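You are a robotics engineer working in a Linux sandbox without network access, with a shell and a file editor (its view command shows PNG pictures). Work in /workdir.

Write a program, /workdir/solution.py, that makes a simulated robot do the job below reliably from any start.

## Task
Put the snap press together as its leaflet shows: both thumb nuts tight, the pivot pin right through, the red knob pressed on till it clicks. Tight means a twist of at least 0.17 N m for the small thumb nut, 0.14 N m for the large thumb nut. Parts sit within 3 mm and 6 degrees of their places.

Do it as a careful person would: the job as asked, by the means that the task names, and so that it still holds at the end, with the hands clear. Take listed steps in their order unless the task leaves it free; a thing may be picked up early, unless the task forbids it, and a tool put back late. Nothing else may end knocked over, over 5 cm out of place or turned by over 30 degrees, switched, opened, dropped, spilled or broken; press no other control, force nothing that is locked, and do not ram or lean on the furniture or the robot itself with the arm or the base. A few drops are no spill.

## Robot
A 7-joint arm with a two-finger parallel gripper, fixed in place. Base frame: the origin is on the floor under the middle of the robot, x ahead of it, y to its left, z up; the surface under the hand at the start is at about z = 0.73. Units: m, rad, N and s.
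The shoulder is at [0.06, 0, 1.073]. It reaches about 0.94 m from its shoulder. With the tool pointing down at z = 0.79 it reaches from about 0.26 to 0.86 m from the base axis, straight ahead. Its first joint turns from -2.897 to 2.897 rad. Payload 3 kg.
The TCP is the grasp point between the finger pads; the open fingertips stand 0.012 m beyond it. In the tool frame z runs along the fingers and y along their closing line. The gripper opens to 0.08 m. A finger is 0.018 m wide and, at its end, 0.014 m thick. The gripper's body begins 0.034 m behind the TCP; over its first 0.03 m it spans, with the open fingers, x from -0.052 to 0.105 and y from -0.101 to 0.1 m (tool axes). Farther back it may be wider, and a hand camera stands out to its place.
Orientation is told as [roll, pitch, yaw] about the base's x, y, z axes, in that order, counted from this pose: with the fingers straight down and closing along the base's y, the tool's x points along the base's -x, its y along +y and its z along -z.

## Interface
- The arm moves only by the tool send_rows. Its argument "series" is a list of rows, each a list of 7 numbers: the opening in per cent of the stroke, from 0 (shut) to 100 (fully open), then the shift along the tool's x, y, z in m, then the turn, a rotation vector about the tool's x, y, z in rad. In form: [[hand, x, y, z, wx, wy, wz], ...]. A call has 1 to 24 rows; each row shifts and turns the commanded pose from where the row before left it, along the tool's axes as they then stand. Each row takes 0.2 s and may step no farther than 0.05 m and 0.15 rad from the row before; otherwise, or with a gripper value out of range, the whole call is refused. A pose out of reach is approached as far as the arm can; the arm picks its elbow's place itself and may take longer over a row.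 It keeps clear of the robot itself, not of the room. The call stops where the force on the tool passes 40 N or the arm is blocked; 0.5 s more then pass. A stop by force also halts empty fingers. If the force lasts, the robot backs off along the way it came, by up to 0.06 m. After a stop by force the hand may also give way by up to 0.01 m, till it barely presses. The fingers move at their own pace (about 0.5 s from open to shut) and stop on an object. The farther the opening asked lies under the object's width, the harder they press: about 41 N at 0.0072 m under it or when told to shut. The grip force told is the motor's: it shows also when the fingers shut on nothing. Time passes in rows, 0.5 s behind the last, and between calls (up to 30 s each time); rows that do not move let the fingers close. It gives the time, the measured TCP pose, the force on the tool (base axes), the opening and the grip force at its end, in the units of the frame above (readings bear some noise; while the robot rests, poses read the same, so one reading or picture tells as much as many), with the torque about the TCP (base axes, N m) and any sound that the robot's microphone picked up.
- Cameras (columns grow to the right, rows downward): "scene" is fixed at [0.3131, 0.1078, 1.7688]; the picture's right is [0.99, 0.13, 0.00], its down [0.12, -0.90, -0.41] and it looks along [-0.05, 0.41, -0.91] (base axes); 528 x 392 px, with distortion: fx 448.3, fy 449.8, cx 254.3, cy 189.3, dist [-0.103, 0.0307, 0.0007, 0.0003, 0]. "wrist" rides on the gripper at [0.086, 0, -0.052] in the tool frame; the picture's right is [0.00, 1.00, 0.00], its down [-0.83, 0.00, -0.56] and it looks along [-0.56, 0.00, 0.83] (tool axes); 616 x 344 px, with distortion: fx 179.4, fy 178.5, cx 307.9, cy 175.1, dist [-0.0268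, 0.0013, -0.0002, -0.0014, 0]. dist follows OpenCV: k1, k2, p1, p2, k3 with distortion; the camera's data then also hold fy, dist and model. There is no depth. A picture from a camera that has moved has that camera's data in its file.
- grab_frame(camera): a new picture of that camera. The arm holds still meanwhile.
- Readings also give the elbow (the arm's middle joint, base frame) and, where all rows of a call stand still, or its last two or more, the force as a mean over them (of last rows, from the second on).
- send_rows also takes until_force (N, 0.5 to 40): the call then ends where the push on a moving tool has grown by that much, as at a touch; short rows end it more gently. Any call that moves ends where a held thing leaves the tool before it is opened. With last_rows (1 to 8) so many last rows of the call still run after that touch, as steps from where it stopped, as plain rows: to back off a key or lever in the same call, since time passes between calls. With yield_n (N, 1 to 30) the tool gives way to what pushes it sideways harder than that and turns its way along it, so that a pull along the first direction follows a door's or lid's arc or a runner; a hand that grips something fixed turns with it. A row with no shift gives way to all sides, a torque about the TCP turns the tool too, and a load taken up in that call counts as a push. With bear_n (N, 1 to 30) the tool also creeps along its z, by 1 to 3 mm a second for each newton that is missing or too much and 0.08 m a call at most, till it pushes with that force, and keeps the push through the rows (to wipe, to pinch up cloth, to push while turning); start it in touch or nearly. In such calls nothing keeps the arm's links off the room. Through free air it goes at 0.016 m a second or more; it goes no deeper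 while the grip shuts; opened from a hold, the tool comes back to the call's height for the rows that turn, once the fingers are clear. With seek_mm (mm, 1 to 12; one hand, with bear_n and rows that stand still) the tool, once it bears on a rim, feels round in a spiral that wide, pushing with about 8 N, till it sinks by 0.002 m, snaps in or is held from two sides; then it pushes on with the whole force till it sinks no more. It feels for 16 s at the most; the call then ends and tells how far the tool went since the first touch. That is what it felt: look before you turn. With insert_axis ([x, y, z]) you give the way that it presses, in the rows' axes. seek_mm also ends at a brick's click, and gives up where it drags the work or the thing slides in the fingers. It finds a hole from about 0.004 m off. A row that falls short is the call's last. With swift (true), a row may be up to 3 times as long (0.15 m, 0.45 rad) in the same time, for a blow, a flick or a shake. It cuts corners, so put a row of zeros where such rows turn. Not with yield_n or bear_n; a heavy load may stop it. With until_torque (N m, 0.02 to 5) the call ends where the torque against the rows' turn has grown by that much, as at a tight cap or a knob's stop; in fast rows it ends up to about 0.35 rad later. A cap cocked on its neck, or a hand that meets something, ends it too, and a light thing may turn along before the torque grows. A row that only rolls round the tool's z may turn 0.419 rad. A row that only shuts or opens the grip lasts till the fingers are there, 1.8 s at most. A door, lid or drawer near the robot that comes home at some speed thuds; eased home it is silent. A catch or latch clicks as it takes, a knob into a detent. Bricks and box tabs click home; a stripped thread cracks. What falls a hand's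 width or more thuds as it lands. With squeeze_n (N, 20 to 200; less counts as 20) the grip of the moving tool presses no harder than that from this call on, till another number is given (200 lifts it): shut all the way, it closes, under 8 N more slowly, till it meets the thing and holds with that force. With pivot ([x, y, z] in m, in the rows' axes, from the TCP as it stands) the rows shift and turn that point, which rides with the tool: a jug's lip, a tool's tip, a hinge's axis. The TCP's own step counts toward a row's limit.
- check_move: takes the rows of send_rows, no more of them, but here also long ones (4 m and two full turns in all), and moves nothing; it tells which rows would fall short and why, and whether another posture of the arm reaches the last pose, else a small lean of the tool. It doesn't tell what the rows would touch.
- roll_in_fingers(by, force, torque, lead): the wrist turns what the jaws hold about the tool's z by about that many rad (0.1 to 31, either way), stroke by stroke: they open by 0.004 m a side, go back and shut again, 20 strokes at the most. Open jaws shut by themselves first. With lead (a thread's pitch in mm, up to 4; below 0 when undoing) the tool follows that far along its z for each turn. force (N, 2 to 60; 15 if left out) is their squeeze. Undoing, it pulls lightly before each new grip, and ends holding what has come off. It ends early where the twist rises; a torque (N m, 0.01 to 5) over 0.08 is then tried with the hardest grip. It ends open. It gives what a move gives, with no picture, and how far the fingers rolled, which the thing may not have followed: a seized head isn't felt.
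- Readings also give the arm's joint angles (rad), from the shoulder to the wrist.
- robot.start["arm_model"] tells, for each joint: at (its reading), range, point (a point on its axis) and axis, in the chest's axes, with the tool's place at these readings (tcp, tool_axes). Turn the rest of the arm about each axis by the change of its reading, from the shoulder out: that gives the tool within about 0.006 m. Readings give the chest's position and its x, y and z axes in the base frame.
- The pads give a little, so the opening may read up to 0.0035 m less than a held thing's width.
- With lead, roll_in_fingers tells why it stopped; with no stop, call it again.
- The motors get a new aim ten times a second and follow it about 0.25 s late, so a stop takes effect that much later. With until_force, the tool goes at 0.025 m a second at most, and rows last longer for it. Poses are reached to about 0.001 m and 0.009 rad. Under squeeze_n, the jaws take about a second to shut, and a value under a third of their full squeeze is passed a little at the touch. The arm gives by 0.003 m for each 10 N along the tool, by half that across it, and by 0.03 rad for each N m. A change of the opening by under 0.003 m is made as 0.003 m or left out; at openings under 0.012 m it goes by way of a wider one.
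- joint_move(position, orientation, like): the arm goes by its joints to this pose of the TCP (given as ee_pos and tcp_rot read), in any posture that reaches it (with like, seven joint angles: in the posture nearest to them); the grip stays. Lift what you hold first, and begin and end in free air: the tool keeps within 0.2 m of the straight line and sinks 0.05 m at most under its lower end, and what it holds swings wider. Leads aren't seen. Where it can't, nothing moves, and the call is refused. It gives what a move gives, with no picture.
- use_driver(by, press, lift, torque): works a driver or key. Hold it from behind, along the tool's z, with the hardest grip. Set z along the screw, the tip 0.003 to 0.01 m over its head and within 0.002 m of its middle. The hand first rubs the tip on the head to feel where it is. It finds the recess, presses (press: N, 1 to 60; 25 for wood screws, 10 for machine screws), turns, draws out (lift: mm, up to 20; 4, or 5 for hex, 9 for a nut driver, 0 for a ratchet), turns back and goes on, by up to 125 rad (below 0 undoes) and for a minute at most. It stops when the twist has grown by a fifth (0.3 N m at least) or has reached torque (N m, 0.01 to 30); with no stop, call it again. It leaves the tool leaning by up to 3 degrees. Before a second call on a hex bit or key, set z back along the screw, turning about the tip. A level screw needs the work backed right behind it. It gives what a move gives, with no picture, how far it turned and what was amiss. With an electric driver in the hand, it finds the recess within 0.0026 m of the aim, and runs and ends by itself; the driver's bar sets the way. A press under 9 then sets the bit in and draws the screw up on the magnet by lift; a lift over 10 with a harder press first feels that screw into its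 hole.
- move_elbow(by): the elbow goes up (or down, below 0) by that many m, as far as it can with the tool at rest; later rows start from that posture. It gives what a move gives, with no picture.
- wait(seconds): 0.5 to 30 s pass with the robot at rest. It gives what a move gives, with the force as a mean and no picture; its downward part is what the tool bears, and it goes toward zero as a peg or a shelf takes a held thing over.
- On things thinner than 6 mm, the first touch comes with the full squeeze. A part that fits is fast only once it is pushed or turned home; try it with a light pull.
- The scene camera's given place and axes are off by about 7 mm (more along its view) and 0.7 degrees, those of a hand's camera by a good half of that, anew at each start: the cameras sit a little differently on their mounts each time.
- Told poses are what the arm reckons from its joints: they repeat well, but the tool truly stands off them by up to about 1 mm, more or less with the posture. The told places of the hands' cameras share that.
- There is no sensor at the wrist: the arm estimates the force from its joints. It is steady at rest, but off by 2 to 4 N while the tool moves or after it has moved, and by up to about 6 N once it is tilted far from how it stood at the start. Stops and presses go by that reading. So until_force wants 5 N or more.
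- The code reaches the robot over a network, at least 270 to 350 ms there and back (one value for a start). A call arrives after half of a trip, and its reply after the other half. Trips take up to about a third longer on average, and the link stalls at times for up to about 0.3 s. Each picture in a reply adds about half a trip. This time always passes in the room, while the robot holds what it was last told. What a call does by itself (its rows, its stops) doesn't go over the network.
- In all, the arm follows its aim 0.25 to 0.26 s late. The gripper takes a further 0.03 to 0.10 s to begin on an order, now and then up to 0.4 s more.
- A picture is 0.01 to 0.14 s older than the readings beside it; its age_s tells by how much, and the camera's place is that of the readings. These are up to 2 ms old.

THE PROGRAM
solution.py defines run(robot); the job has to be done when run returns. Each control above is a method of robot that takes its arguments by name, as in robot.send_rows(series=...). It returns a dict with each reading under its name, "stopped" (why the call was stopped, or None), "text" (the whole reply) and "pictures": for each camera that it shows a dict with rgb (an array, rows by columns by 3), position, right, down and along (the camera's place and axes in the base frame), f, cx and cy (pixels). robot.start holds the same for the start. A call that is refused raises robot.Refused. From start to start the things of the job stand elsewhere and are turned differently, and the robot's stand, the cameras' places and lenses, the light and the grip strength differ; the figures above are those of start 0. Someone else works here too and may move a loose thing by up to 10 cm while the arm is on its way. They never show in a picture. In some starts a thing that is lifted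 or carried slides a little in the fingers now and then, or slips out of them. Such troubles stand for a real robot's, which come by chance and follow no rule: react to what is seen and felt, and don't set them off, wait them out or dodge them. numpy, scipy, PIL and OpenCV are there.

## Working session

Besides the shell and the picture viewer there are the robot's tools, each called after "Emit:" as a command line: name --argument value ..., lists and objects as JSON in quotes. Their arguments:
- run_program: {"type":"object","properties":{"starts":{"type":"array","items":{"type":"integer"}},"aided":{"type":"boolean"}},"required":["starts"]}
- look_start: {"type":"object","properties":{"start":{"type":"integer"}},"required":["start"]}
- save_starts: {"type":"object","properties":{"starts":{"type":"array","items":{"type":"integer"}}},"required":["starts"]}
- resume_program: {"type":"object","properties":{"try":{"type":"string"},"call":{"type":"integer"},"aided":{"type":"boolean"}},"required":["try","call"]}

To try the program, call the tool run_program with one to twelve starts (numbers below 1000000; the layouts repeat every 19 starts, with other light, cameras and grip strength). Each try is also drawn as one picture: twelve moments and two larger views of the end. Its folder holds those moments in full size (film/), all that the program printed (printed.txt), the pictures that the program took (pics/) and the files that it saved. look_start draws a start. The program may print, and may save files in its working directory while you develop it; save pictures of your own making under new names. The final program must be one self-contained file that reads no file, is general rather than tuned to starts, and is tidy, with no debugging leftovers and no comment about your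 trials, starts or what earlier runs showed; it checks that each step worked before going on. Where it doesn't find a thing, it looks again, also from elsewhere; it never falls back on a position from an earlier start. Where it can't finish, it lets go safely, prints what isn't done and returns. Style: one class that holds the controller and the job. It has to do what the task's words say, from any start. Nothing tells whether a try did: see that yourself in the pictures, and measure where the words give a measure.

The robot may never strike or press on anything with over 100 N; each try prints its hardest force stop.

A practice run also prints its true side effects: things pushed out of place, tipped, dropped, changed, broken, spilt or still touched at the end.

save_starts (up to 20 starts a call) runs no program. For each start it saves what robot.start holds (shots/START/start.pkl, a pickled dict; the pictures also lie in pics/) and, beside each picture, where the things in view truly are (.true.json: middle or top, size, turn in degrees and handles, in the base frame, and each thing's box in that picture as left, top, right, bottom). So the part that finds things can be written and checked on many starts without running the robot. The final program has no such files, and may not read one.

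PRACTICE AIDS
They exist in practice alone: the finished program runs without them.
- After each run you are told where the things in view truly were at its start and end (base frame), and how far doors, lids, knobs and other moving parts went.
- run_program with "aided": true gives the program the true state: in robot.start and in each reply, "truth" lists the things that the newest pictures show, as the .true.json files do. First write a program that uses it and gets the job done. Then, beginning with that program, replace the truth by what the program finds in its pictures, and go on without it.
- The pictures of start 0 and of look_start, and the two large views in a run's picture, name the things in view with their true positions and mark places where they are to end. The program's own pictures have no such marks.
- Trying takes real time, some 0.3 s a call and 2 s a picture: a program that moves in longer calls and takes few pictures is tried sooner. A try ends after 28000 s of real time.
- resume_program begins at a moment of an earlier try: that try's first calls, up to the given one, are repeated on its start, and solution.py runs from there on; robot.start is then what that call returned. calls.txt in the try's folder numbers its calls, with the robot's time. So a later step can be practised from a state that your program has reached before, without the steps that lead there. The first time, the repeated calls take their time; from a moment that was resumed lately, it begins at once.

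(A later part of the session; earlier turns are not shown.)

```bash
cd /workdir && cat src/b_parts.py
```

```text
def drum(radius, low, high, bevel=0.0, at=(0, 0)):
    return lathe((radius - bevel, low), (radius, low + bevel), (radius, high - bevel), (radius - bevel, high), at=at)


def both_faces(loop, low, high, turn=lambda points: points):
    """The rims of a hole that goes through from one height to another."""
    return [(turn(loop + [0, 0, z]), turn(UP[None] * side)[0]) for z, side in ((low, -1), (high, 1))]


# ---------------------------------------------------------------- the hand, the press and its parts

def grip(xs, ys, zs, axis=1, cost=0.0):
    """The holds on a block that the pads close on along an axis: (tool's pose, width, cost) each."""
    block, holds = box(xs, ys, zs) * MM, []
    middle = block.mean(0)
    for side, pitch in product((1, -1), np.radians(np.arange(0, 360, 10))):
        closing = side * np.eye(3)[axis]
        fingers = Rotation.from_rotvec(closing * pitch).apply(np.eye(3)[axis - 1])
        front = ((block - middle) @ fingers).min()
        holds += [(pose(middle + fingers * (front + depth * MM - FINGERTIP), np.c_[np.cross(closing, fingers), closing, fingers]),
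                   np.ptp(block[:, axis]), cost + shallow)
                  for depth, shallow in GRIP_DEPTHS if depth < 9.5 - front / MM]
    return holds


def round_grip(radius, low, high, cost=0.0):
    holds = grip((0, 0), (-radius, radius), (low, high), 1, cost)
    return holds[:len(holds) // 2]


def make_part(name, shape, downs=((0, 0, -1),), round=False, holds=(), on=None, seat=(0, 0, 0), turn=(0, 0, 0),
              entry=0, out=(0, 0, 1), slack=2, hover=0, pitch=0, play=(0.0007, 0.0007, 0.0003, 0.002, 0.002, 0.008)):
    """A shape with the directions, in its own frame, on which it can rest; a round one is so about z.

    It belongs at the seat in the frame of the part that it goes on. It may first touch at the entry,
    so far out along its own direction "out", and a light push brings it within the slack of its seat,
    while it hovers so much over that. A nut has a pitch. The play tells how it may shift and turn there.
    """
    rests = [pose(turn=Rotation.align_vectors([-UP], [down])[0].as_matrix()) for down in downs]
    tools, widths, costs = map(np.array, zip(*holds)) if holds else ((), (), ())
    return SimpleNamespace(
        name=name, rests=rests, round=round, holds=tools, widths=widths, costs=costs, on=on, play=play, out=np.array(out),
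        seat=pose(np.array(seat) * MM, turn), entry=entry * MM, slack=slack * MM, hover=hover * MM, pitch=pitch * MM, **vars(shape))


FINGERTIP = 0.012
GRIP_DEPTHS = (4, 1.6), (6, 0.7), (9, 0.25), (12, 0.05), (15, 0.0)
FINGER = make_shape('any', [box((-9, 9), (0, 15), (-6, 12)),
                            np.vstack([box((-9, 9), (7, 15), [-5]), box((-11, 11), (10, 27), (-25, -40))])])
PALM = make_shape('any', [np.vstack([box((-24, 24), (-102, 102), [-33]), box((-34, 34), (-102, 102), (-46, -104))])], grain=4)
WRIST = make_shape('any', [np.vstack([lathe((12, -30), (23, -45), (23, -75), at=(86, 0)), box([30], (-22, 22), (-60, -104))]),
                           lathe((45, -54), (54, -56), (54, -104), (48, -170)), drum(68, -290, -165)], grain=6)

ROUND_RESTS = (0, 0, -1), (1, 0, 0), (0, 0, 1)
THREADED = 0.0002, 0.0002, 0.003, 0.002, 0.002, 0.002
FLAT_RESTS = (0, 0, -1), (0, 1, 0), (0, -1, 0)
BASE = make_part('base', make_shape(
    'blue blue blue steel steel steel steel blue blue',
    [rounded_box((-150, 50), (-50, 80), (-2, 14), 3), rounded_box((-140.3, -47.1), (-20, 20), (5, 80), 3),
     drum(23.7, 10, 18.4), box((-123.8, -63.3), (-20.2, -19), (38, 60.5)),
     np.vstack([box((-126, -104), (-11, 11), (79, 104.7)), box((-123.2, -106.8), (-8.2, 8.2), [107.5])]),
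     lathe((4, 95), (4, 123.3), (2, 125.3), at=(-115, 0)), lathe((3, 10), (3, 39.5), (1, 41.5), at=(0, 56)),
     box((-19.8, -16), (38, 75), (10, 17)), box((16, 19.8), (38, 75), (10, 17))],
    [(circle(19.1, 18.4), UP)], grain=2.5))
LEAFLET = make_part('leaflet', make_shape(
    'any', [np.vstack([box((-280, 147), (148, 341), [0]), box((-280, 147), [294], [262])])], grain=4))
STAND = make_part('pin stand', make_shape(
    'any', [box((-73, 19), (-17, 43), (0, 10)), drum(13.5, 0, 46, at=(-50, 13)), box((-14, 14), (-17, 0), (0, 19)),
            box((-12, 12), (7, 12), (0, 32)), box((-12, 12), (28, 34), (0, 32))]))

HOLDER = make_part(
    'die holder', make_shape('black', [drum(18, 0, 18)], [(circle(7.4, 18), UP)]),
    ROUND_RESTS, True, round_grip(18, 0, 18), BASE, (0, 0, 14), entry=5)
DIE = make_part(
    'lower die', make_shape('brass', [drum(7, 0, 22, 1)]),
    ROUND_RESTS[:2], True, round_grip(7, 8, 21), HOLDER, (0, 0, 8.4), entry=10, slack=3)
GUIDE = make_part(
    'hem guide', make_shape('orange', [box((-26, 26), (-25.7, -18.3), (0, 25.7)), box((-15, 15), (-20, 16), (0, 12))],
                            both_faces(circle(3.5, 0), 0, 12)),
    [(0, 0, -1), (0, -1, 0), (0, 0.371, 0.929)], False,
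    grip((-15, 15), (-6, 10), (0, 12), 0) + grip((-26, 26), (-25.7, -18.3), (8, 25.7), 0, 0.9)
    + grip((-8, 8), (-25.7, -18.3), (12, 25.7), 1, 0.7), BASE, (0, 56, 14), entry=28)
SMALL_NUT = make_part(
    'small thumb nut', make_shape('brass', [drum(12.4, 3, 18), drum(8, 0, 4)], both_faces(circle(3.2, 0), 0, 18)),
    ROUND_RESTS, True, round_grip(12.4, 3, 18), BASE, (0, 56, 26), entry=16, slack=9.5, pitch=1.0,
    play=THREADED)
HEAD = make_part(
    'press head', make_shape(
        'blue', [box((-140, 18.5), (-18, 18), (0, 28)), box((-76, -47), (-18, -7.6), (20, 88)),
                 box((-76, -47), (7.6, 18), (20, 88)), box((-76, -70.5), (-18, 18), (20, 82)),
                 box((-76, -55.7), (-18, 18), (20, 66))],
        both_faces(circle(6.25, 0), 0, 28) + both_faces(rectangle((-126.2, -103.8), (-11.2, 11.2), 0), 0, 28)
        + both_faces(circle(4.3, 0, (-60, 77)), -18, 18, along_y)),
    FLAT_RESTS, False, grip((-70, -52), (-18, 18), (70, 88)) + grip((-76, -47), (-9, 9), (70, 88), 0, 0.6),
    BASE, (0, 0, 80), entry=46, slack=4, play=(0.0002, 0.0005, 0.0001, 0.001, 0.001, 0.008))
LARGE_NUT = make_part(
    'large thumb nut', make_shape('green', [drum(16.8, 3, 18), drum(10, 0, 4)], both_faces(circle(4, 0), 0, 18)),
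    ROUND_RESTS, True, round_grip(16.8, 3, 18), HEAD, (-115, 0, 28), entry=18, slack=10.5, pitch=1.5,
    play=THREADED)
SPRING = make_part(
    'return spring', make_shape('steel', [drum(9.3, 0, 25.8, 0.6)], both_faces(circle(7.4, 0), 0, 25.8)),
    ROUND_RESTS[:2], True, round_grip(9.3, 6, 25.8), HEAD, (0, 0, 28), entry=4, slack=12)
RAM = make_part(
    'press ram', make_shape('steel mirror', [drum(11, 72, 84), lathe((5, 0), (6, 1), (6, 74))]),
    [(0, 0, -1), (0.9975, 0, -0.07), (0, 0, 1), (0.95, 0, -0.31)], True,
    round_grip(11, 72, 84) + round_grip(6, 44, 60, 0.5) + round_grip(6, 26, 42, 1.0), HEAD, (0, 0, -18), entry=72, slack=4)
LEVER = make_part(
    'press lever', make_shape(
        'black black steel',
        [np.vstack([along_y(drum(10, -7, 7, at=(0, 10))), box([75], (-7, 7), [0]), box([88], (-7, 7), (13, 20))]),
         box((80, 160), (-7, 7), (13, 20)), drum(4, 15, 30.5, at=(148, 0))],
        both_faces(circle(4.25, 0, (0, 10)), -7, 7, along_y)),
    FLAT_RESTS, False, grip((50, 66), (-7, 7), (0, 20)) + grip((28, 44), (-7, 7), (0, 20), 1, 0.6)
    + grip((82, 98), (-7, 7), (13, 20), 1, 0.8), HEAD, (-60, 0, 67), (0, 0.03, 0),
    entry=23, out=(1, 0, 0), slack=4, hover=4, play=(0.0007, 0.0015, 0.0015, 0.02, 0.02, 0.015))
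PIN = make_part(
    'pivot pin', make_shape('brass steel', [drum(10, -17.5, 0, 1), lathe((3.7, -1), (3.7, 41), (1.5, 44))]),
    [(1, 0, 0), (0, 0, -1)], True, round_grip(10, -17.5, -7.5), HEAD, (-60, -18, 77), (-np.pi / 2, 0, 0),
    entry=44, out=(0, 0, -1), slack=5)
KNOB = make_part(
    'palm knob', make_shape('red', [drum(12.7, 0, 16), lathe((16.8, 14.6), (16.8, 22.1), (15.8, 24.5), (13.6, 25.5))]),
    ROUND_RESTS, True, round_grip(16.8, 14.6, 22.1), LEVER, (148, 0, 20), entry=10.5, slack=6)

LEAFLET_ORDER = HOLDER, DIE, GUIDE, SMALL_NUT, HEAD, LARGE_NUT, SPRING, RAM, LEVER, PIN, KNOB
SEARCH_ORDER = HEAD, GUIDE, LARGE_NUT, KNOB, LEVER, HOLDER, PIN, SMALL_NUT, DIE, RAM, SPRING
```

```bash
cd /workdir && cat src/c_see.py
```

```text
# ---------------------------------------------------------------- pictures

GREYS = 'black', 'steel', 'mirror'
LIKELY, SURE = 1.55, 2.1
STANDING = 0.005, 0.005, 0.0002, 0.001, 0.001, 0.1
LYING = 0.005, 0.005, 0.002, 0.05, 0.05, 0.1
STILL = 0.005, 0.005, 0.0002, 0.01, 0.01, 0.1
GRIPPED = 0.0002, 0.0005, 0.0004, 0.002, 0.003, 0.002


def make_view(picture):
    """A picture with its camera; blockers lists the (part, pose) pairs that hide things in it."""
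    axes = Rotation.from_matrix(np.array([picture['right'], picture['down'], picture['along']]).T)
    image = cv2.GaussianBlur(picture['rgb'].astype(np.float32), (0, 0), 0.6)
    logs = np.log(image + 6)
    tints = np.dstack([logs[..., 0] - logs[..., 1], logs[..., 1] - logs[..., 2], logs[..., 1]])
    wood = (abs(tints[..., 0] - 0.35) < 0.2) & (abs(tints[..., 1] - 0.52) < 0.27)
    return SimpleNamespace(
        image=image, tints=tints - np.median(tints[wood if wood.any() else ~wood], 0), blockers=[],
        camera=pose(picture['position'], axes.as_matrix()), distortion=np.array(picture['dist'], float),
        focal=np.array([picture['f'], picture['fy']]), centre=np.array([picture['cx'], picture['cy']]))


def evidence(view, colour):
    """For each pixel, from -1 to 1, how well it shows the colour; tints count from the bench's wood."""
    red, yellow, light = view.tints.transpose(2, 0, 1)
    plain = np.minimum(0.22 - abs(red + 0.1), 0.25 - yellow) / 0.05
    grey = (-0.17 - yellow) / 0.08
    tests = {
        'blue': lambda: [(-0.33 - red) / 0.08, (-0.33 - yellow) / 0.1],
        'green': lambda: [(-0.3 - red) / 0.1, (yellow + 0.3) / 0.08],
        'red': lambda: [(red - 0.6 * yellow - 0.42) / 0.1, (red - 0.12) / 0.08],
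        'orange': lambda: [(red - 0.28 * yellow - 0.12) / 0.05, (0.45 - red + 0.6 * yellow) / 0.1],
        'brass': lambda: [(yellow - 0.22) / 0.1, (0.1 - red + 0.28 * yellow) / 0.05],
        'black': lambda: [plain, np.maximum((-0.75 - light) / 0.2, np.minimum(grey, 0.2 - light))],
        'steel': lambda: [plain, np.maximum(grey, np.minimum((-0.3 - light) / 0.2, 0))],
        'mirror': lambda: [plain, (light + 1.2) / 0.2, np.maximum(grey, np.minimum((-0.2 - light) / 0.2, 0.3))],
        'wood': lambda: [(0.13 - abs(red)) / 0.04, (0.22 - abs(yellow)) / 0.06, (light + 1.1) / 0.2]}
    return np.clip(np.minimum.reduce(tests[colour]()), -1, 1)


def project(view, points, camera=None):
    local = apply(invert(view.camera if camera is None else camera), points)
    depth = np.maximum(local[..., 2], 1e-3)
    x, y = np.clip(local[..., 0] / depth, -4, 4), np.clip(local[..., 1] / depth, -4, 4)
    k1, k2, p1, p2, k3 = view.distortion
    r2 = np.minimum(x * x + y * y, 6)
    gain = 1 + r2 * (k1 + r2 * (k2 + r2 * k3))
    return np.stack([x * gain + 2 * p1 * x * y + p2 * (r2 + 2 * x * x),
                     y * gain + 2 * p2 * x * y + p1 * (r2 + 2 * y * y)], -1) * view.focal + view.centre


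def back_project(view, pixels, height):
    """Where the rays of these pixels reach the height."""
    pixels = np.asarray(pixels, float)
    plain = cv2.undistortPoints(((pixels - view.centre) / view.focal).reshape(-1, 1, 2), np.eye(3), view.distortion)
    rays = np.c_[plain[:, 0], np.ones(len(plain))] @ view.camera[:3, :3].T
    points = view.camera[:3, 3] + rays * (height - view.camera[2, 3]) / np.minimum(rays[:, 2:], -1e-3)
    return points.reshape(*pixels.shape[:-1], 3)


def in_picture(view, pixels, margin=3):
    return ((pixels > margin) & (pixels < np.array(view.image.shape[1::-1]) - 1 - margin)).all(-1)


def in_sight(view, points, blockers=()):
    seen = in_picture(view, project(view, points))
    for part, frame in [*view.blockers, *blockers]:
        seen[seen] = ~hidden(part, frame, view.camera[:3, 3], points[seen])
    return seen


def silhouette(view, things, colours=None):
    """A mask of the (part, pose) pairs, or of their solids with one of these colours."""
    mask = np.zeros(view.image.shape[:2], np.uint8)
    for part, frame in things:
        for corners, coat in zip(part.corners, part.coats):
            if colours is None or coat in ('any', *colours):
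                pixels = project(view, apply(frame, corners))
                cv2.fillConvexPoly(mask, cv2.convexHull((pixels * 8).astype(np.int32)), 1, cv2.LINE_8, 3)
    return mask


def grown(mask, by):
    return cv2.dilate(mask, np.ones((2 * by + 1, 2 * by + 1)))


def level_grid(centre, half, step):
    offsets = np.arange(-half, half + 1) * step
    return centre + np.dstack([*np.meshgrid(offsets, offsets), np.zeros((len(offsets),) * 2)])


def from_above(views, maps, centre, half, step):
    """What each view's map shows at the points of a level grid."""
    coarse = level_grid(centre, half // 6 + 1, 6 * step)
    zoom = np.c_[np.eye(2) * 6, np.full(2, half - 6 * (half // 6 + 1))]
    return np.array([cv2.remap(image, cv2.warpAffine(project(view, coarse).astype(np.float32), zoom, (2 * half + 1,) * 2),
                               None, cv2.INTER_LINEAR) for view, image in zip(views, maps)])


def outline(view, part, frame, blockers=()):
    """Samples of the edges in sight: their points (part's frame), pixels, normals and weights."""
    edges = part.edges
    toward = apply(invert(frame), view.camera[:3, 3]) - edges[:, :3]
    left, right = dot(toward, edges[:, 6:9]) > 0, dot(toward, edges[:, 9:12]) > 0
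    edges = edges[(left != right) | (left & (edges[:, 12] > 0))]
    edges = edges[in_sight(view, apply(frame, edges[:, :3]), [(part, frame), *blockers])]
    points = edges[:, :3]
    pixels = project(view, apply(frame, points))
    runs = project(view, apply(frame, points + edges[:, 3:6] * edges[:, 14:])) - pixels
    return points, pixels, unit(runs[:, ::-1] * [-1, 1]), np.minimum(length(runs), 4)


def nearest_edges(view, pixels, normals, reach):
    """How far along each normal the picture has its likeliest edge, and how strong that is."""
    offsets = np.arange(-reach - 1, reach + 1.01, 0.5)
    across = pixels[:, None] + offsets[:, None] * normals[:, None]
    sideways = (normals[:, ::-1] * [0.7, -0.7])[:, None]
    profile = sum(cv2.remap(view.image, (across + side * sideways).astype(np.float32), None, cv2.INTER_CUBIC,
                            borderMode=cv2.BORDER_REPLICATE) for side in (-1, 0, 1)) / 3
    slope = length(profile[:, 2:] - profile[:, :-2])
    before, here, after, offsets = slope[:, :-2], slope[:, 1:-1], slope[:, 2:], offsets[2:-2]
    peaks = here * (here > before) * (here >= after)
    best = np.arange(len(pixels)), (peaks * np.exp(-(offsets / reach) ** 2)).argmax(1)
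    fine = 0.25 * (before - after)[best] / np.minimum((before - 2 * here + after)[best], -1e-6)
    return offsets[best[1]] + np.clip(fine, -0.5, 0.5), peaks[best]


def fit_edges(views, part, place, spreads, blockers=(), reaches=(4, 3, 2, 1.5, 1.5)):
    """Fits the part's edges to the pictures.

    place(values) gives the part's pose and the cameras' poses; spreads tells how far each value
    is expected from zero. Returns the values and the share of the outline that lies on an edge.
    """
    spreads = np.asarray(spreads, float)
    values, support = np.zeros(len(spreads)), 0.0
    for reach in reaches:
        frame, cameras = place(values)
        nudged = [place(values + 1e-5 * axis) for axis in np.eye(len(values))]
        found = []
        for i, view in enumerate(views):
            view.camera = cameras[i]
            points, pixels, normals, weights = outline(view, part, frame, blockers)
            if len(points):
                slopes = [((project(view, apply(other, points), moved[i]) - pixels) * normals).sum(1) / 1e-5
                          for other, moved in nudged]
                found.append(np.column_stack([*nearest_edges(view, pixels, normals, reach), weights, *slopes]))
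        if not found:
            return values, 0.0
        found = np.vstack(found)
        misses, strengths, weights, slopes = *found[:, :3].T, found[:, 3:]
        step = np.zeros(len(values))
        for _ in range(6):
            trust = weights * np.minimum(strengths / 25, 1) / (1 + ((misses - slopes @ step) * 4 / reach) ** 2)
            step = np.linalg.solve(slopes.T @ (slopes * trust[:, None]) + np.diag(spreads ** -2),
                                   slopes.T @ (trust * misses) - values / spreads ** 2)
        values = values + step
        support = weights @ ((abs(misses - slopes @ step) < 0.7) * np.minimum(strengths / 8, 1)) / (weights.sum() + 8)
    for view, camera in zip(views, place(values)[1]):
        view.camera = camera
    return values, support


def fit_pose(views, part, frame, spreads, known=(), reaches=(3, 2, 1.5, 1.5), axes=np.eye(3)):
    """The pose near frame that fits best; spreads are for shifts along the axes and turns about them."""
    cameras, middle = [view.camera for view in views], apply(frame, part.middle)

    def place(values):
        return pose(middle + axes @ values[:3], axes @ values[3:]) @ shifted(frame, -middle), cameras

    values, support = fit_edges(views, part, place, spreads, known, reaches)
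    fitted = place(values)[0]
    if part.round:
        fitted = fitted @ flat(0, 0, 0, -turn_of(invert(frame) @ fitted)[2])
    return fitted, support


def refit(view, part, frame, spreads, shifts, known, axes):
    """Like fit_pose, but it also starts from poses so shifted (mm), in case one fits clearly better."""
    fitted, support = fit_pose([view], part, frame, spreads, known, (2, 1.5, 1.5), axes)
    wider = np.maximum(spreads, [*np.ptp(shifts, axis=0) * MM / 5, 0, 0.02, 0])
    other, rival = max((fit_pose([view], part, shifted(frame, axes @ shift * MM), wider, known, axes=axes) for shift in shifts),
                       key=lambda fit: fit[1])
    return (other, rival) if rival > support + 0.07 else (fitted, support)


def clues(view, part, known):
    """The evidence of the part's colours, less what the hand and the known things account for."""
    covered, maps = silhouette(view, known) > 0, {}
    for colour in set(part.coats):
        clue = evidence(view, colour)
        clue[covered] = np.maximum(clue[covered], 0)
        alike = silhouette(view, view.blockers + known, GREYS if colour in GREYS else [colour])
        maps[colour] = np.where(grown(alike, 1), 0, clue)
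    return maps


def colour_fit(views, maps, part, frame):
    """How much of the silhouette shows the part's colours, less how much of its border does."""
    sums, areas = np.zeros(2), np.full(2, 20.0)
    for view, colours in zip(views, maps):
        shown = np.max([np.where(silhouette(view, [(part, frame)], [colour]), clue, -2) for colour, clue in colours.items()], 0)
        inner = np.uint8(shown > -2)
        around = grown(inner, 4) > grown(inner, 1)
        sums += shown[inner > 0].sum(), np.maximum(colours[part.coats[0]][around], 0).sum()
        areas += abs(shown[inner > 0]).sum(), around.sum()
    return (sums / areas) @ [1, -1]


def resting(part, rest, spot, yaw):
    """The part's pose in one of its rests, with its middle over the spot on the ground."""
    frame = flat(0, 0, 0, yaw) @ rest
    lowest = apply(frame, np.vstack(part.corners))[:, 2].min()
    return shifted(frame, spot - np.append(apply(frame, part.middle)[:2], lowest))


def guesses(views, maps, part, rest, centre, span):
    """Poses in this rest on the ground round the centre whose slices agree best with the views' colours."""
    step = np.clip(part.radius / 15, 0.0025, 0.005)
    half, size = int(span / step), int(part.radius / step) + 4
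    frame = resting(part, rest, np.zeros(3), 0.0)
    layers = []
    top = apply(frame, np.vstack(part.corners))[:, 2].max()
    for height in (min(0.25 * top, 0.012), 0.55 * top, 0.93 * top):
        points = apply(invert(frame), level_grid(height * UP, size, step))
        inside = np.array([(points @ faces[:, :3].T + faces[:, 3]).max(-1) < step / 4 for faces in part.planes])
        for colour in maps[0]:
            inner = np.float32(inside[part.coats == colour].any(0))
            if inner.any():
                votes = from_above(views, [each[colour] for each in maps], centre + height * UP, half + size, step)
                votes = np.minimum(votes, 2 * votes)
                border = grown(inner, 3) - grown(inner, 1)
                layers.append((votes.sum(0) / (np.maximum(abs(votes), abs(votes) > 0.1).sum(0) + 0.7), inner - border * inner.sum() / border.sum() / 2))
    area = sum((stamp > 0).sum() for _, stamp in layers)
    best, turned = np.full((2, 2 * half + 1, 2 * half + 1), -1.0)
    for yaw in [0.0] if part.round and abs(rest[2, 2]) > 0.99 else np.arange(0, 2 * np.pi, 1.6 * step / part.radius):
        turn = cv2.getRotationMatrix2D((size, size), -np.degrees(yaw), 1)
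        scores = sum(cv2.matchTemplate(level, cv2.warpAffine(stamp, turn, stamp.shape), cv2.TM_CCORR)
                     for level, stamp in layers) / area
        turned[scores > best], best = yaw, np.maximum(best, scores)
    peaks = (best == grown(best, 2)) & (best > 0.3)
    return [(score, resting(part, rest, spot, yaw))
            for score, spot, yaw in zip(best[peaks], level_grid(centre, half, step)[peaks], turned[peaks])]


def sunk_in(part, frame, known):
    """Whether the part would reach well into one of the known things."""
    for other, place in known:
        points = apply(invert(place) @ frame, part.skin[::11])
        if any(((points @ faces[:, :3].T + faces[:, 3]).max(1) < -0.004).mean() > 0.05 for faces in other.planes):
            return True
    return False


def search(views, part, known, areas):
    """The merit of the likeliest pose of the part on these (centre, span) areas, and that pose."""
    maps = [clues(view, part, known) for view in views]
    best = 0.0, None
    for number, rest in enumerate(part.rests):
        options = [(score - 0.4 * length(frame[:3, 3] - areas[0][0]), frame) for area in areas
                   for score, frame in guesses(views, maps, part, rest, *area)]
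        options.sort(key=lambda option: -option[0])
        for score, frame in islice((option for option in options if not sunk_in(part, option[1], known)), 6):
            middle = apply(frame, part.middle)
            order = np.argsort([length(view.camera[:3, 3] - middle) + 1 - in_sight(view, apply(frame, part.skin[::23]), known).mean()
                                for view in views])[:4]
            near, near_maps = [views[i] for i in order], [maps[i] for i in order]
            reaches = (6, 5, 4, 3, 2, 1.5) if part.radius > 0.04 else (2, 2, 1.5)
            for yaw in [0] if part.round and abs(rest[2, 2]) > 0.99 else [0, np.pi]:
                start = flat(*middle, yaw) @ shifted(frame, -middle)
                fitted, support = fit_pose(near, part, start, LYING if number else STANDING, known, reaches)
                merit = score + 1.5 * support + 0.5 * colour_fit(near, near_maps, part, fitted) - 0.1 * (number > 0)
                best = max(best, (merit, fitted), key=lambda entry: entry[0])
            if best[0] > SURE:
                return best
    return best


def strange_things(views, known, centre):
    """Points that no view shows as bare bench and that the known things don't explain."""
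    maps = [np.where(grown(silhouette(view, view.blockers + known), 3), 0, -evidence(view, 'wood')) for view in views]
    points, standing = [], True
    for height in np.arange(0.005, 0.08, 0.012):
        votes = from_above(views, maps, centre + height * UP, 75, 0.008)
        standing = standing & (votes.sum(0) > 2.2) & (votes.min(0) > -0.5)
        points.append(level_grid(centre + height * UP, 75, 0.008)[standing])
    return np.vstack(points)
```

```bash
cd /workdir && cat src/d_plan.py
```

```text
# ---------------------------------------------------------------- planning

GAP = 0.010
OUT_OF_REACH = 50.0
FINGER_POINTS = np.vstack([thinned(FINGER.skin, 0.005), *FINGER.corners])
BODY_POINTS = np.vstack([thinned(PALM.skin, 0.009), *PALM.corners, thinned(WRIST.skin[WRIST.skin[:, 2] > -0.07], 0.008),
                         thinned(WRIST.skin, 0.025)])
HAND_POINTS = np.float32(np.vstack([FINGER_POINTS, FINGER_POINTS * [1, -1, 1], BODY_POINTS]))
HAND_SIDES = np.float32(np.repeat([0.5, -0.5, 0], [len(FINGER_POINTS)] * 2 + [len(BODY_POINTS)]))
BOWL = 0.06 * np.vstack([[-UP]] + [circle(np.sin(angle), -np.cos(angle), corners=corners) for angle, corners in ((0.45, 7), (0.9, 12), (1.4, 15))])
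SPINS = np.array([flat(0, 0, 0, angle) for angle in np.radians(np.arange(0, 360, 15))])


def hand_shapes(tool, opening):
    return [(PALM, tool)] + [(FINGER, tool @ flat(0, 0, 0, side) @ flat(0, opening / 2, 0)) for side in (0, np.pi)]


def posture(tools, shoulder):
    """With the elbow up: the wrist's centre, the forearm's direction and the way from the wrist to the tool's axis."""
    fingers = tools[..., :3, 2]
    flange = tools[..., :3, 3] - 0.207 * fingers - shoulder
    forearm = unit(flange * [1, 1, 0]) - UP / 2
    for _ in range(3):
        offset = unit(forearm - dot(forearm, fingers)[..., None] * fingers)
        wrist = flange - 0.088 * offset
        stretch = length(wrist)[..., None]
        dip = np.arccos(np.minimum((stretch ** 2 + 0.0476) / (0.7856 * stretch), 1)) + 0.21
        forearm = unit(wrist) * np.cos(dip) + unit(np.cross(wrist, np.cross(wrist, UP))) * np.sin(dip)
    return wrist + shoulder, forearm, offset


def arm_clouds(tools, openings, shoulder):
    """Points all over the hand and under the wrist and the forearm, for each of these poses and openings."""
    tools = np.float32(tools)
    spread = HAND_SIDES[:, None] * (np.float32(openings)[..., None] * tools[:, :3, 1])[:, None]
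    hand = HAND_POINTS @ tools[:, :3, :3].transpose(0, 2, 1) + tools[:, None, :3, 3] + spread
    wrist, forearm, offset = posture(tools, shoulder)
    hinge = np.cross(offset, tools[:, :3, 2])
    centres = [wrist + 0.05 * offset, wrist + 0.06 * hinge, wrist - 0.06 * hinge] + [wrist - by * forearm for by in (0, 0.08, 0.16)]
    return np.hstack([hand] + [np.float32(centre[:, None] + BOWL) for centre in centres])


def headroom(clouds, obstacles, ground, margins):
    """For each sideways margin, how far each cloud of points stands over the ground and the obstacles."""
    cell = margins[0] / 2
    low = np.array([clouds[..., 0].min(), clouds[..., 1].min()]) - margins[-1]
    rows, columns = [((clouds[..., axis] - low[axis]) / cell + 0.5).astype(np.int32) for axis in (0, 1)]
    relief = np.full(np.array([rows.max(), columns.max()]) + int(margins[-1] / cell) + 1, ground, np.float32)
    cells = np.round((obstacles[:, :2] - low) / cell).astype(int)
    inside = ((cells >= 0) & (cells < relief.shape)).all(1)
    np.maximum.at(relief, tuple(cells[inside].T), np.float32(obstacles[inside, 2]))
    index, rooms = rows * relief.shape[1] + columns, []
    for more in np.diff([0, *margins]):
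        size = 2 * round(more / cell) + 1
        relief = cv2.dilate(relief, cv2.getStructuringElement(cv2.MORPH_ELLIPSE, (size, size)))
        rooms.append((clouds[..., 2] - relief.take(index)).min(1))
    return np.array(rooms)


def strain(tools, shoulder):
    """A cost that grows as the arm nears the end of its reach or of its wrist's ranges."""
    fingers, camera_side = tools[..., :3, 2], tools[..., :3, 0]
    wrist, forearm, offset = posture(tools, shoulder)
    stretch = length(wrist - shoulder)
    roll = np.arctan2(dot(np.cross(offset, camera_side), fingers), -dot(offset, camera_side))
    roll = abs((roll + 0.75 * np.pi) % (2 * np.pi) - np.pi)
    bend = np.arccos(np.clip(dot(forearm, fingers), -1, 1))
    nearness = np.array([(stretch - 0.685) / 0.032, (0.3 - stretch) / 0.07, (roll - 2.3) / 0.42, (0.55 - bend) / 0.35])
    return (np.maximum(nearness, 0) ** 2 + OUT_OF_REACH * (nearness > 1)).sum(0) + 0.01 * roll


def station(part, frame, obstacles, ground, shoulder, shunned=()):
    """For each hold of the part at this pose, the best pose of the tool, coming from above, and its cost.

    Poses like the shunned ones cost more.
    """
    tools = (frame @ (SPINS if part.round else SPINS[:1]))[None] @ part.holds[:, None]
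    lean = np.arccos(np.clip(-tools[..., 2, 2], -1, 1))
    costs = (lean / 0.5) ** 2 + (tools[..., 2, 1] / 0.2) ** 2 + OUT_OF_REACH * (lean > 1.13)
    for other in shunned:
        costs += 2 * np.exp(-((tools - other)[..., :3, :] ** 2).sum(-2) @ [2, 2, 2, 400])
    open_to = costs < 8
    costs[open_to] += strain(tools[open_to], shoulder)
    open_to = costs < 8
    costs[~open_to] = OUT_OF_REACH
    if open_to.any():
        clouds = arm_clouds(tools[open_to], part.widths[open_to.nonzero()[0]] + GAP, shoulder)
        rooms = headroom(clouds, obstacles, ground, (0.002, 0.004, 0.008, 0.014))
        own = headroom(clouds, apply(frame, part.skin), ground, [0.002])[0]
        costs[open_to] += OUT_OF_REACH * (np.minimum(rooms[0], own) < 0.0007)
        costs[open_to] += [0.8, 0.4, 0.15] @ np.clip(1 - rooms[1:] / 0.003, 0, 1)
    best = np.arange(len(costs)), costs.argmin(1)
    return SimpleNamespace(frame=frame, tools=tools[best], costs=costs[best])


def carry(part, start, end):
    """The best way to take the part from one station to another in one hold."""
    costs = part.costs + start.costs + end.costs
    best = costs.argmin()
    hold = invert(start.frame) @ start.tools[best]
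    return SimpleNamespace(cost=costs[best], hold=hold, width=part.widths[best], goal=end.tools[best] @ invert(hold))


def widest_stroke(place, opening, obstacles, ground, shoulder):
    """The pose at this place from which the hand can roll farthest clockwise, and how far."""
    step = 0.04
    tools = np.array([tool_pose(place, heading) for heading in np.arctan2(place[1], place[0]) + np.arange(3.2, -1.7, -step)])
    free = headroom(arm_clouds(tools, opening, shoulder), obstacles, ground, [0.003])[0] > 0.001
    runs = np.cumsum(free) - np.maximum.accumulate(np.cumsum(free) * ~free)
    steps = min(runs.max() - 1, 70)
    return tools[runs.argmax() - (runs.max() + steps) // 2], steps * step


def between(start, end, step, turn=0.14):
    """The tool's poses on the way, so far apart at the most; the heading keeps within the wrist's range."""
    (lean, heading), (last_lean, last_heading) = tool_angles(start), tool_angles(end)
    shift = end[:3, 3] - start[:3, 3]
    count = 1 + int(max(length(shift) / step, (abs(last_heading - heading) + length(last_lean - lean)) / turn))
    return [tool_pose(start[:3, 3] + share * shift, heading + share * (last_heading - heading),
                      lean + share * (last_lean - lean)) for share in np.arange(1, count + 1) / count]
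```

```bash
cd /workdir && sed -n 1,290p src/e_job.py
```

```text
# ---------------------------------------------------------------- the job

BENCH = 0.73
STROKE = 0.08
PARKING = 2.5
SETBACKS = 20
NUT_HEIGHT = 0.018
TIGHT = 0.38
OVERTRAVEL = 0.006
COLUMN_TOP = -0.072, 0, 0.08
PLATE_TOP = -0.05, 0.015, 0.014
WORK_AREA = -0.05, -0.05, 0
BEHIND_PIN = 0, 0, -0.0265
SURVEY = ((0.22, -0.2, 0.22, 0, 0.2), (-0.04, -0.2, 0.22, 0, 0.2), (-0.3, -0.2, 0.22, 0, 0.2),
          (-0.06, 0, 0.17, -1.3, 0), (-0.04, 0, 0.17, 0, 0), (-0.06, 0, 0.17, 1.57, 0),
          (-0.3, -0.08, 0.24, 2.9, -0.4), (-0.04, -0.08, 0.24, 2.9, -0.4), (0.22, -0.08, 0.24, 2.8, -0.4))


class PressBuilder:
    """Finds the parts with the cameras and fits them one by one. A setback is a RuntimeError."""

    def __init__(self, robot):
        self.robot = robot
        self.clicked = False
        self.take_in(robot.start)
        self.shoulder = np.add(robot.start['chest position'], robot.start['arm_model']['point'][1])
        self.mount = invert(self.tool) @ make_view(robot.start['pictures']['wrist']).camera
        self.command, self.opening = self.tool, STROKE
        self.ground = BENCH
        self.things, self.hints = {}, {}
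        self.fitted, self.fastened, self.shunned = [BASE.name], [], []
        self.clutter = np.zeros((0, 3))
        self.held = self.held_width = self.in_hand = self.origin = None

    # ------------------------------------------------------------ what is where

    def place_of(self, part):
        return self.things[part.name][1]

    def note(self, part, frame):
        self.things[part.name] = part, frame

    def lose(self, part, near, why):
        """Forgets where the part is, but for a hint, and gives the setback."""
        self.things.pop(part.name, None)
        self.hints[part.name] = near
        if part.name in self.fitted:
            self.fitted.remove(part.name)
        return RuntimeError(f'the {part.name} {why}')

    def others(self, *parts):
        return [(other, frame) for other, frame in self.things.values() if all(other is not part for part in parts)]

    def seat_of(self, part):
        return (self.place_of(part.on) if part.on.name in self.fitted else self.seat_of(part.on)) @ part.seat

    def loose(self):
        return [part for part in LEAFLET_ORDER if part.name in self.things and part.name not in self.fitted]

    def obstacles(self, *without):
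        return np.vstack([self.clutter] + [apply(frame, part.skin) for part, frame in self.others(*without)])

    # ------------------------------------------------------------ moving

    def take_in(self, reply):
        self.tool = pose(reply['ee_pos'], Rotation.from_euler('xyz', reply['tcp_rot']).as_matrix() @ FINGERS_DOWN)
        self.width, self.force = reply['width'], np.array(reply['contact_force'])
        self.clicked |= any(line.startswith('heard') and 'snap' in line for line in reply.get('text', '').splitlines())
        return reply

    def follow(self, poses, openings=None, **options):
        """Takes the tool through the poses; tells why it stopped on the way, if it did."""
        hands = 100 * np.array(openings or [self.opening] * len(poses)) / STROKE
        for first in range(0, len(poses), 24):
            path = [self.command] + poses[first:first + 24]
            steps = [invert(before) @ after for before, after in zip(path, path[1:])]
            rows = [np.r_[hand, step[:3, 3], turn_of(step)].round(9).tolist() for hand, step in zip(hands[first:], steps)]
            stopped = self.take_in(self.robot.send_rows(series=rows, **options))['stopped']
            self.command = self.tool if stopped or 'bear_n' in options else path[-1]
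            self.check_hold()
            if stopped:
                return stopped
        return None

    def check_hold(self):
        if self.held and self.width < self.held_width - 0.003:
            part, self.held = self.held, None
            raise self.lose(part, apply(self.tool @ self.in_hand, part.middle), 'slipped out of the fingers')

    def set_fingers(self, opening):
        self.opening = min(opening, STROKE)
        self.follow([self.command] * 3)

    def glide(self, target):
        """Goes straight to the target through free air."""
        stopped = self.follow(between(self.command, target, 0.015))
        if stopped:
            raise RuntimeError(f'the way is blocked: {stopped}')

    def safe_heights(self, poses):
        """For each of these poses, the height of the tool at which the arm and its load clear all that is near."""
        poses = np.array(poses)
        clouds = arm_clouds(poses, max(self.width, self.opening), self.shoulder)
        if self.held:
            load = apply(self.in_hand, thinned(self.held.skin, 0.006))
            clouds = np.hstack([clouds, [apply(tool, load) for tool in poses]])
        return poses[:, 2, 3] - headroom(clouds, self.obstacles(), self.ground + 0.015, (0.006, 0.018))[1] + 0.02

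    def travel(self, target):
        """Goes to the target in one low arch over all that stands on the way."""
        way = [self.command] + between(self.command, target, 0.02)
        heights = np.maximum(self.safe_heights(way), [tool[2, 3] for tool in way])
        heights = np.minimum(np.maximum.accumulate(heights), np.maximum.accumulate(heights[::-1])[::-1])
        heights = (heights - 0.025 * abs(np.subtract.outer(*[range(len(way))] * 2))).max(1)
        arch = [shifted(tool, UP * (height - tool[2, 3])) for tool, height in zip(way, heights)]
        stopped = self.follow(between(self.command, arch[0], 0.025) + arch + arch[-1:] + between(arch[-1], target, 0.025))
        if stopped:
            raise RuntimeError(f'the way is blocked: {stopped}')

    def advance(self, target, step, force, beyond=0.0):
        """Goes straight to the target, and so far beyond, till something is touched; gives the way left to it."""
        way = unit(target[:3, 3] - self.command[:3, 3])
        self.follow(between(self.command, shifted(target, beyond * way), step), until_force=force)
        return (target[:3, 3] - self.tool[:3, 3]) @ way

    def nudge(self, by, step=0.015):
        self.follow(between(self.command, shifted(self.command, by), step))

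    # ------------------------------------------------------------ looking

    def look(self):
        """A picture from the hand at rest; the reading also corrects the reckoned command."""
        self.take_in(self.robot.wait(seconds=0.5))
        self.check_hold()
        miss = invert(self.command) @ self.tool
        self.command = self.command @ pose(miss[:3, 3] / 2, turn_of(miss) / 2)
        view = make_view(self.robot.grab_frame(camera='wrist')['pictures']['wrist'])
        view.tool, view.camera, view.blockers = self.tool, self.tool @ self.mount, hand_shapes(self.tool, self.width)
        return view

    def look_from(self, tool):
        self.opening = STROKE
        self.travel(shifted(tool, UP * max(0, self.safe_heights([tool])[0] - tool[2, 3])))
        return self.look()

    def look_over(self, press):
        heading = turn_of(press)[2] + np.pi / 2
        return [self.look_from(tool_pose(apply(press, (x, y, z)), heading + turn, -lean * press[:3, 0]))
                for x, y, z, turn, lean in SURVEY]

    def look_round(self, spot):
        """Close pictures of a spot from three sides."""
        offset = (spot - self.shoulder) * [1, 1, 0]
        above = np.append(self.shoulder[:2], self.ground + 0.14) + unit(offset) * np.clip(length(offset), 0.36, 0.72)
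        return [self.look_from(tool_pose(above, np.arctan2(above[1], above[0]) + turn)) for turn in (-1.1, 0.9, 2.9)]

    def find_base(self):
        """The rough pose of the base, from the scene camera or else from the hand's camera."""
        scene = make_view(self.robot.grab_frame(camera='scene')['pictures']['scene'])
        merit, frame = search([scene], BASE, [], [(np.array([0.4, 0, BENCH]), 0.85)])
        for bearing in (0, 0.5, 1, -0.5, -1):
            if merit < LIKELY:
                ahead = flat(0, 0, BENCH, bearing)
                view = self.look_from(tool_pose(apply(ahead, (0.48, 0, 0.3)), bearing, -0.2 * ahead[:3, 1]))
                merit, frame = search([view], BASE, [], [(apply(ahead, (0.65, 0, 0)), 0.3)])
        if merit < LIKELY:
            raise RuntimeError('the base of the press is not in sight')
        return frame

    def feel_height(self, press):
        """Touches the top of the column with the fingertips; gives how much higher it is than it looked."""
        touch = tool_pose(apply(press, COLUMN_TOP) + FINGERTIP * UP, turn_of(press)[2] + np.pi)
        self.opening = 0.012
        self.travel(shifted(touch, 0.006 * UP))
        higher = self.advance(touch, 0.0007, 6, 0.008)
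        self.nudge(0.05 * UP)
        return higher if higher > -0.006 else 0.0

    def measure_base(self, views, guess):
        """Fits the base, at the guess's height, and the camera's mount together; gives both and the support."""
        guess = flat(*guess[:3, 3], turn_of(guess)[2])

        def place(values):
            return guess @ pose(values[:3], values[3:6]), [view.tool @ self.mount @ pose(values[6:9], values[9:]) for view in views]

        values, support = fit_edges(views, BASE, place, [0.01, 0.01, 1e-5, 0.003, 0.003, 0.05] + [0.004] * 3 + [0.01] * 3,
                                    reaches=(16, 12, 9, 6, 4, 3, 2, 1.5, 1.5))
        return place(values)[0], self.mount @ pose(values[6:9], values[9:]), support

    def survey(self):
        """Measures the base and the camera's mount, then looks for all the rest."""
        guess = self.find_base()
        views = self.look_over(guess)
        _, other = search(views, BASE, [], [(np.append(apply(guess, BASE.middle)[:2], BENCH), 0.2)])
        press, _, support = max((self.measure_base(views, shifted(frame, UP * (BENCH - frame[2, 3])))
                                 for frame in (guess, other) if frame is not None), key=lambda fit: fit[2])
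        if support < 0.55:
            raise RuntimeError('the base of the press is not where it seemed to be')
        press, self.mount, _ = self.measure_base(views, shifted(press, UP * self.feel_height(press)))
        self.ground = press[2, 3] - 0.0005
        self.note(BASE, press)
        self.note(LEAFLET, fit_pose(views, LEAFLET, press, (0.02, 0.02, 1e-5, 1e-5, 1e-5, 0.05), self.others(), (12, 8, 5, 3, 2))[0])
        for part in SEARCH_ORDER:
            self.spot(part, views, apply(press, WORK_AREA), 0.46)
        self.clutter = strange_things(views, self.others(), np.append(apply(press, WORK_AREA)[:2], self.ground))
        self.explain_clutter()

    def explain_clutter(self):
        known = np.vstack([apply(frame, part.skin[::5]) for part, frame in self.others()])
        self.clutter = self.clutter[cKDTree(known[:, :2]).query(self.clutter[:, :2])[0] > 0.02]

    def spot(self, part, views, centre, span):
        """Searches the views for the part round the centre and on the press; a doubtful find is only a hint."""
        centre = np.append(centre[:2], self.ground)
        areas = [(centre, span), (apply(self.place_of(BASE), PLATE_TOP), 0.1)]
        if part is PIN:
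            areas.append((centre + 0.02 * UP, span))
        elif part.on.name in self.fitted and len(self.fitted) > 1:
            areas.append((self.seat_of(part)[:3, 3], 0.06))
        merit, frame = search(views, part, self.others(part), areas)
        if merit >= LIKELY:
            self.note(part, frame)
            if part is PIN and frame[2, 3] > self.ground + 0.025 and STAND.name not in self.things:
                self.note(STAND, flat(*frame[:2, 3], self.ground, np.arctan2(-frame[0, 2], frame[1, 2])))
        elif merit > 0:
            self.hints[part.name] = apply(frame, part.middle)

    def find(self, part):
        """Looks for a missing part: from close by where there is a hint of it, and all over the bench."""
        for close in (True, False, True):
            hint = self.hints.pop(part.name, None)
            if not close:
                self.spot(part, self.look_over(self.place_of(BASE)), apply(self.place_of(BASE), WORK_AREA), 0.6)
            elif hint is not None:
                self.spot(part, self.look_round(hint), hint, 0.2)
            if part.name in self.things:
                self.explain_clutter()
                return
        raise RuntimeError(f'the {part.name} is not in sight')

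    def track(self, part, views):
        """Corrects the pose of a loose part from close by."""
        frame, known = self.place_of(part), self.others(part)
        frame, support = fit_pose(views, part, frame, STANDING if frame[2, 2] > 0.998 else STILL, known, (4, 3, 2, 1.5, 1.5))
        if support + colour_fit(views[-1:], [clues(views[-1], part, known)], part, frame) < 0.6:
            raise self.lose(part, apply(frame, part.middle), 'is not where it was')
        self.note(part, frame)
        return frame

    def register(self, view):
        """Shifts the view's camera till the base fits; gives the arm's error at this posture."""
        camera, press, known = view.camera, self.place_of(BASE), self.others(BASE)
        if self.held:
            known.append((self.held, self.tool @ self.in_hand))
        return -fit_edges([view], BASE, lambda by: (press, [shifted(camera, by)]), (0.001, 0.001, 0.0004), known, (3, 2, 1.5))[0]

    def measure_hold(self, view):
        """Measures how the held part sits in the fingers, where it may have slid down."""
        slides = np.outer((-2.5, 0, 2.5, 5, 7.5, 10), -self.tool[2, :3])
        frame, _ = refit(view, self.held, self.tool @ self.in_hand, GRIPPED, slides, self.others(), self.tool[:3, :3])
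        self.in_hand = invert(self.tool) @ frame

    def aim(self, part, spin):
        """Measures the held part and its seat in one picture; gives the pose of the tool with the part there."""
        view = self.look()
        self.measure_hold(view)
        error, frame = self.register(view), self.place_of(part.on)
        if part.on is not BASE:
            known = self.others(part.on) + [(part, self.tool @ self.in_hand)]
            frame, _ = fit_pose([view], part.on, frame, part.on.play, known, (4, 3, 2, 1.5, 1.5), frame[:3, :3])
        return shifted(frame @ part.seat @ spin @ invert(self.in_hand), error + part.hover * UP)

    def inspect(self, part):
        """Checks that the part is on its seat; gives how far out it stands, and the arm's error."""
        view, seat, known = self.look(), self.seat_of(part), self.others(part)
        error = self.register(view)
        if part.round:
            seat = seat @ flat(0, 0, 0, turn_of(invert(seat) @ self.place_of(part))[2])
        frame, support = refit(view, part, seat, part.play, np.outer((0, 2.5, 5, 7.5, 10), part.out), known, seat[:3, :3])
        if support + colour_fit([view], [clues(view, part, known)], part, frame) < 0.8:
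            raise self.lose(part, seat[:3, 3], 'is not on its seat')
        self.note(part, frame)
        return (invert(seat) @ frame)[:3, 3] @ part.out, error

    # ------------------------------------------------------------ handling

    def station(self, part, frame, obstacles):
        return station(part, frame, obstacles, self.ground, self.shoulder, self.shunned)
```

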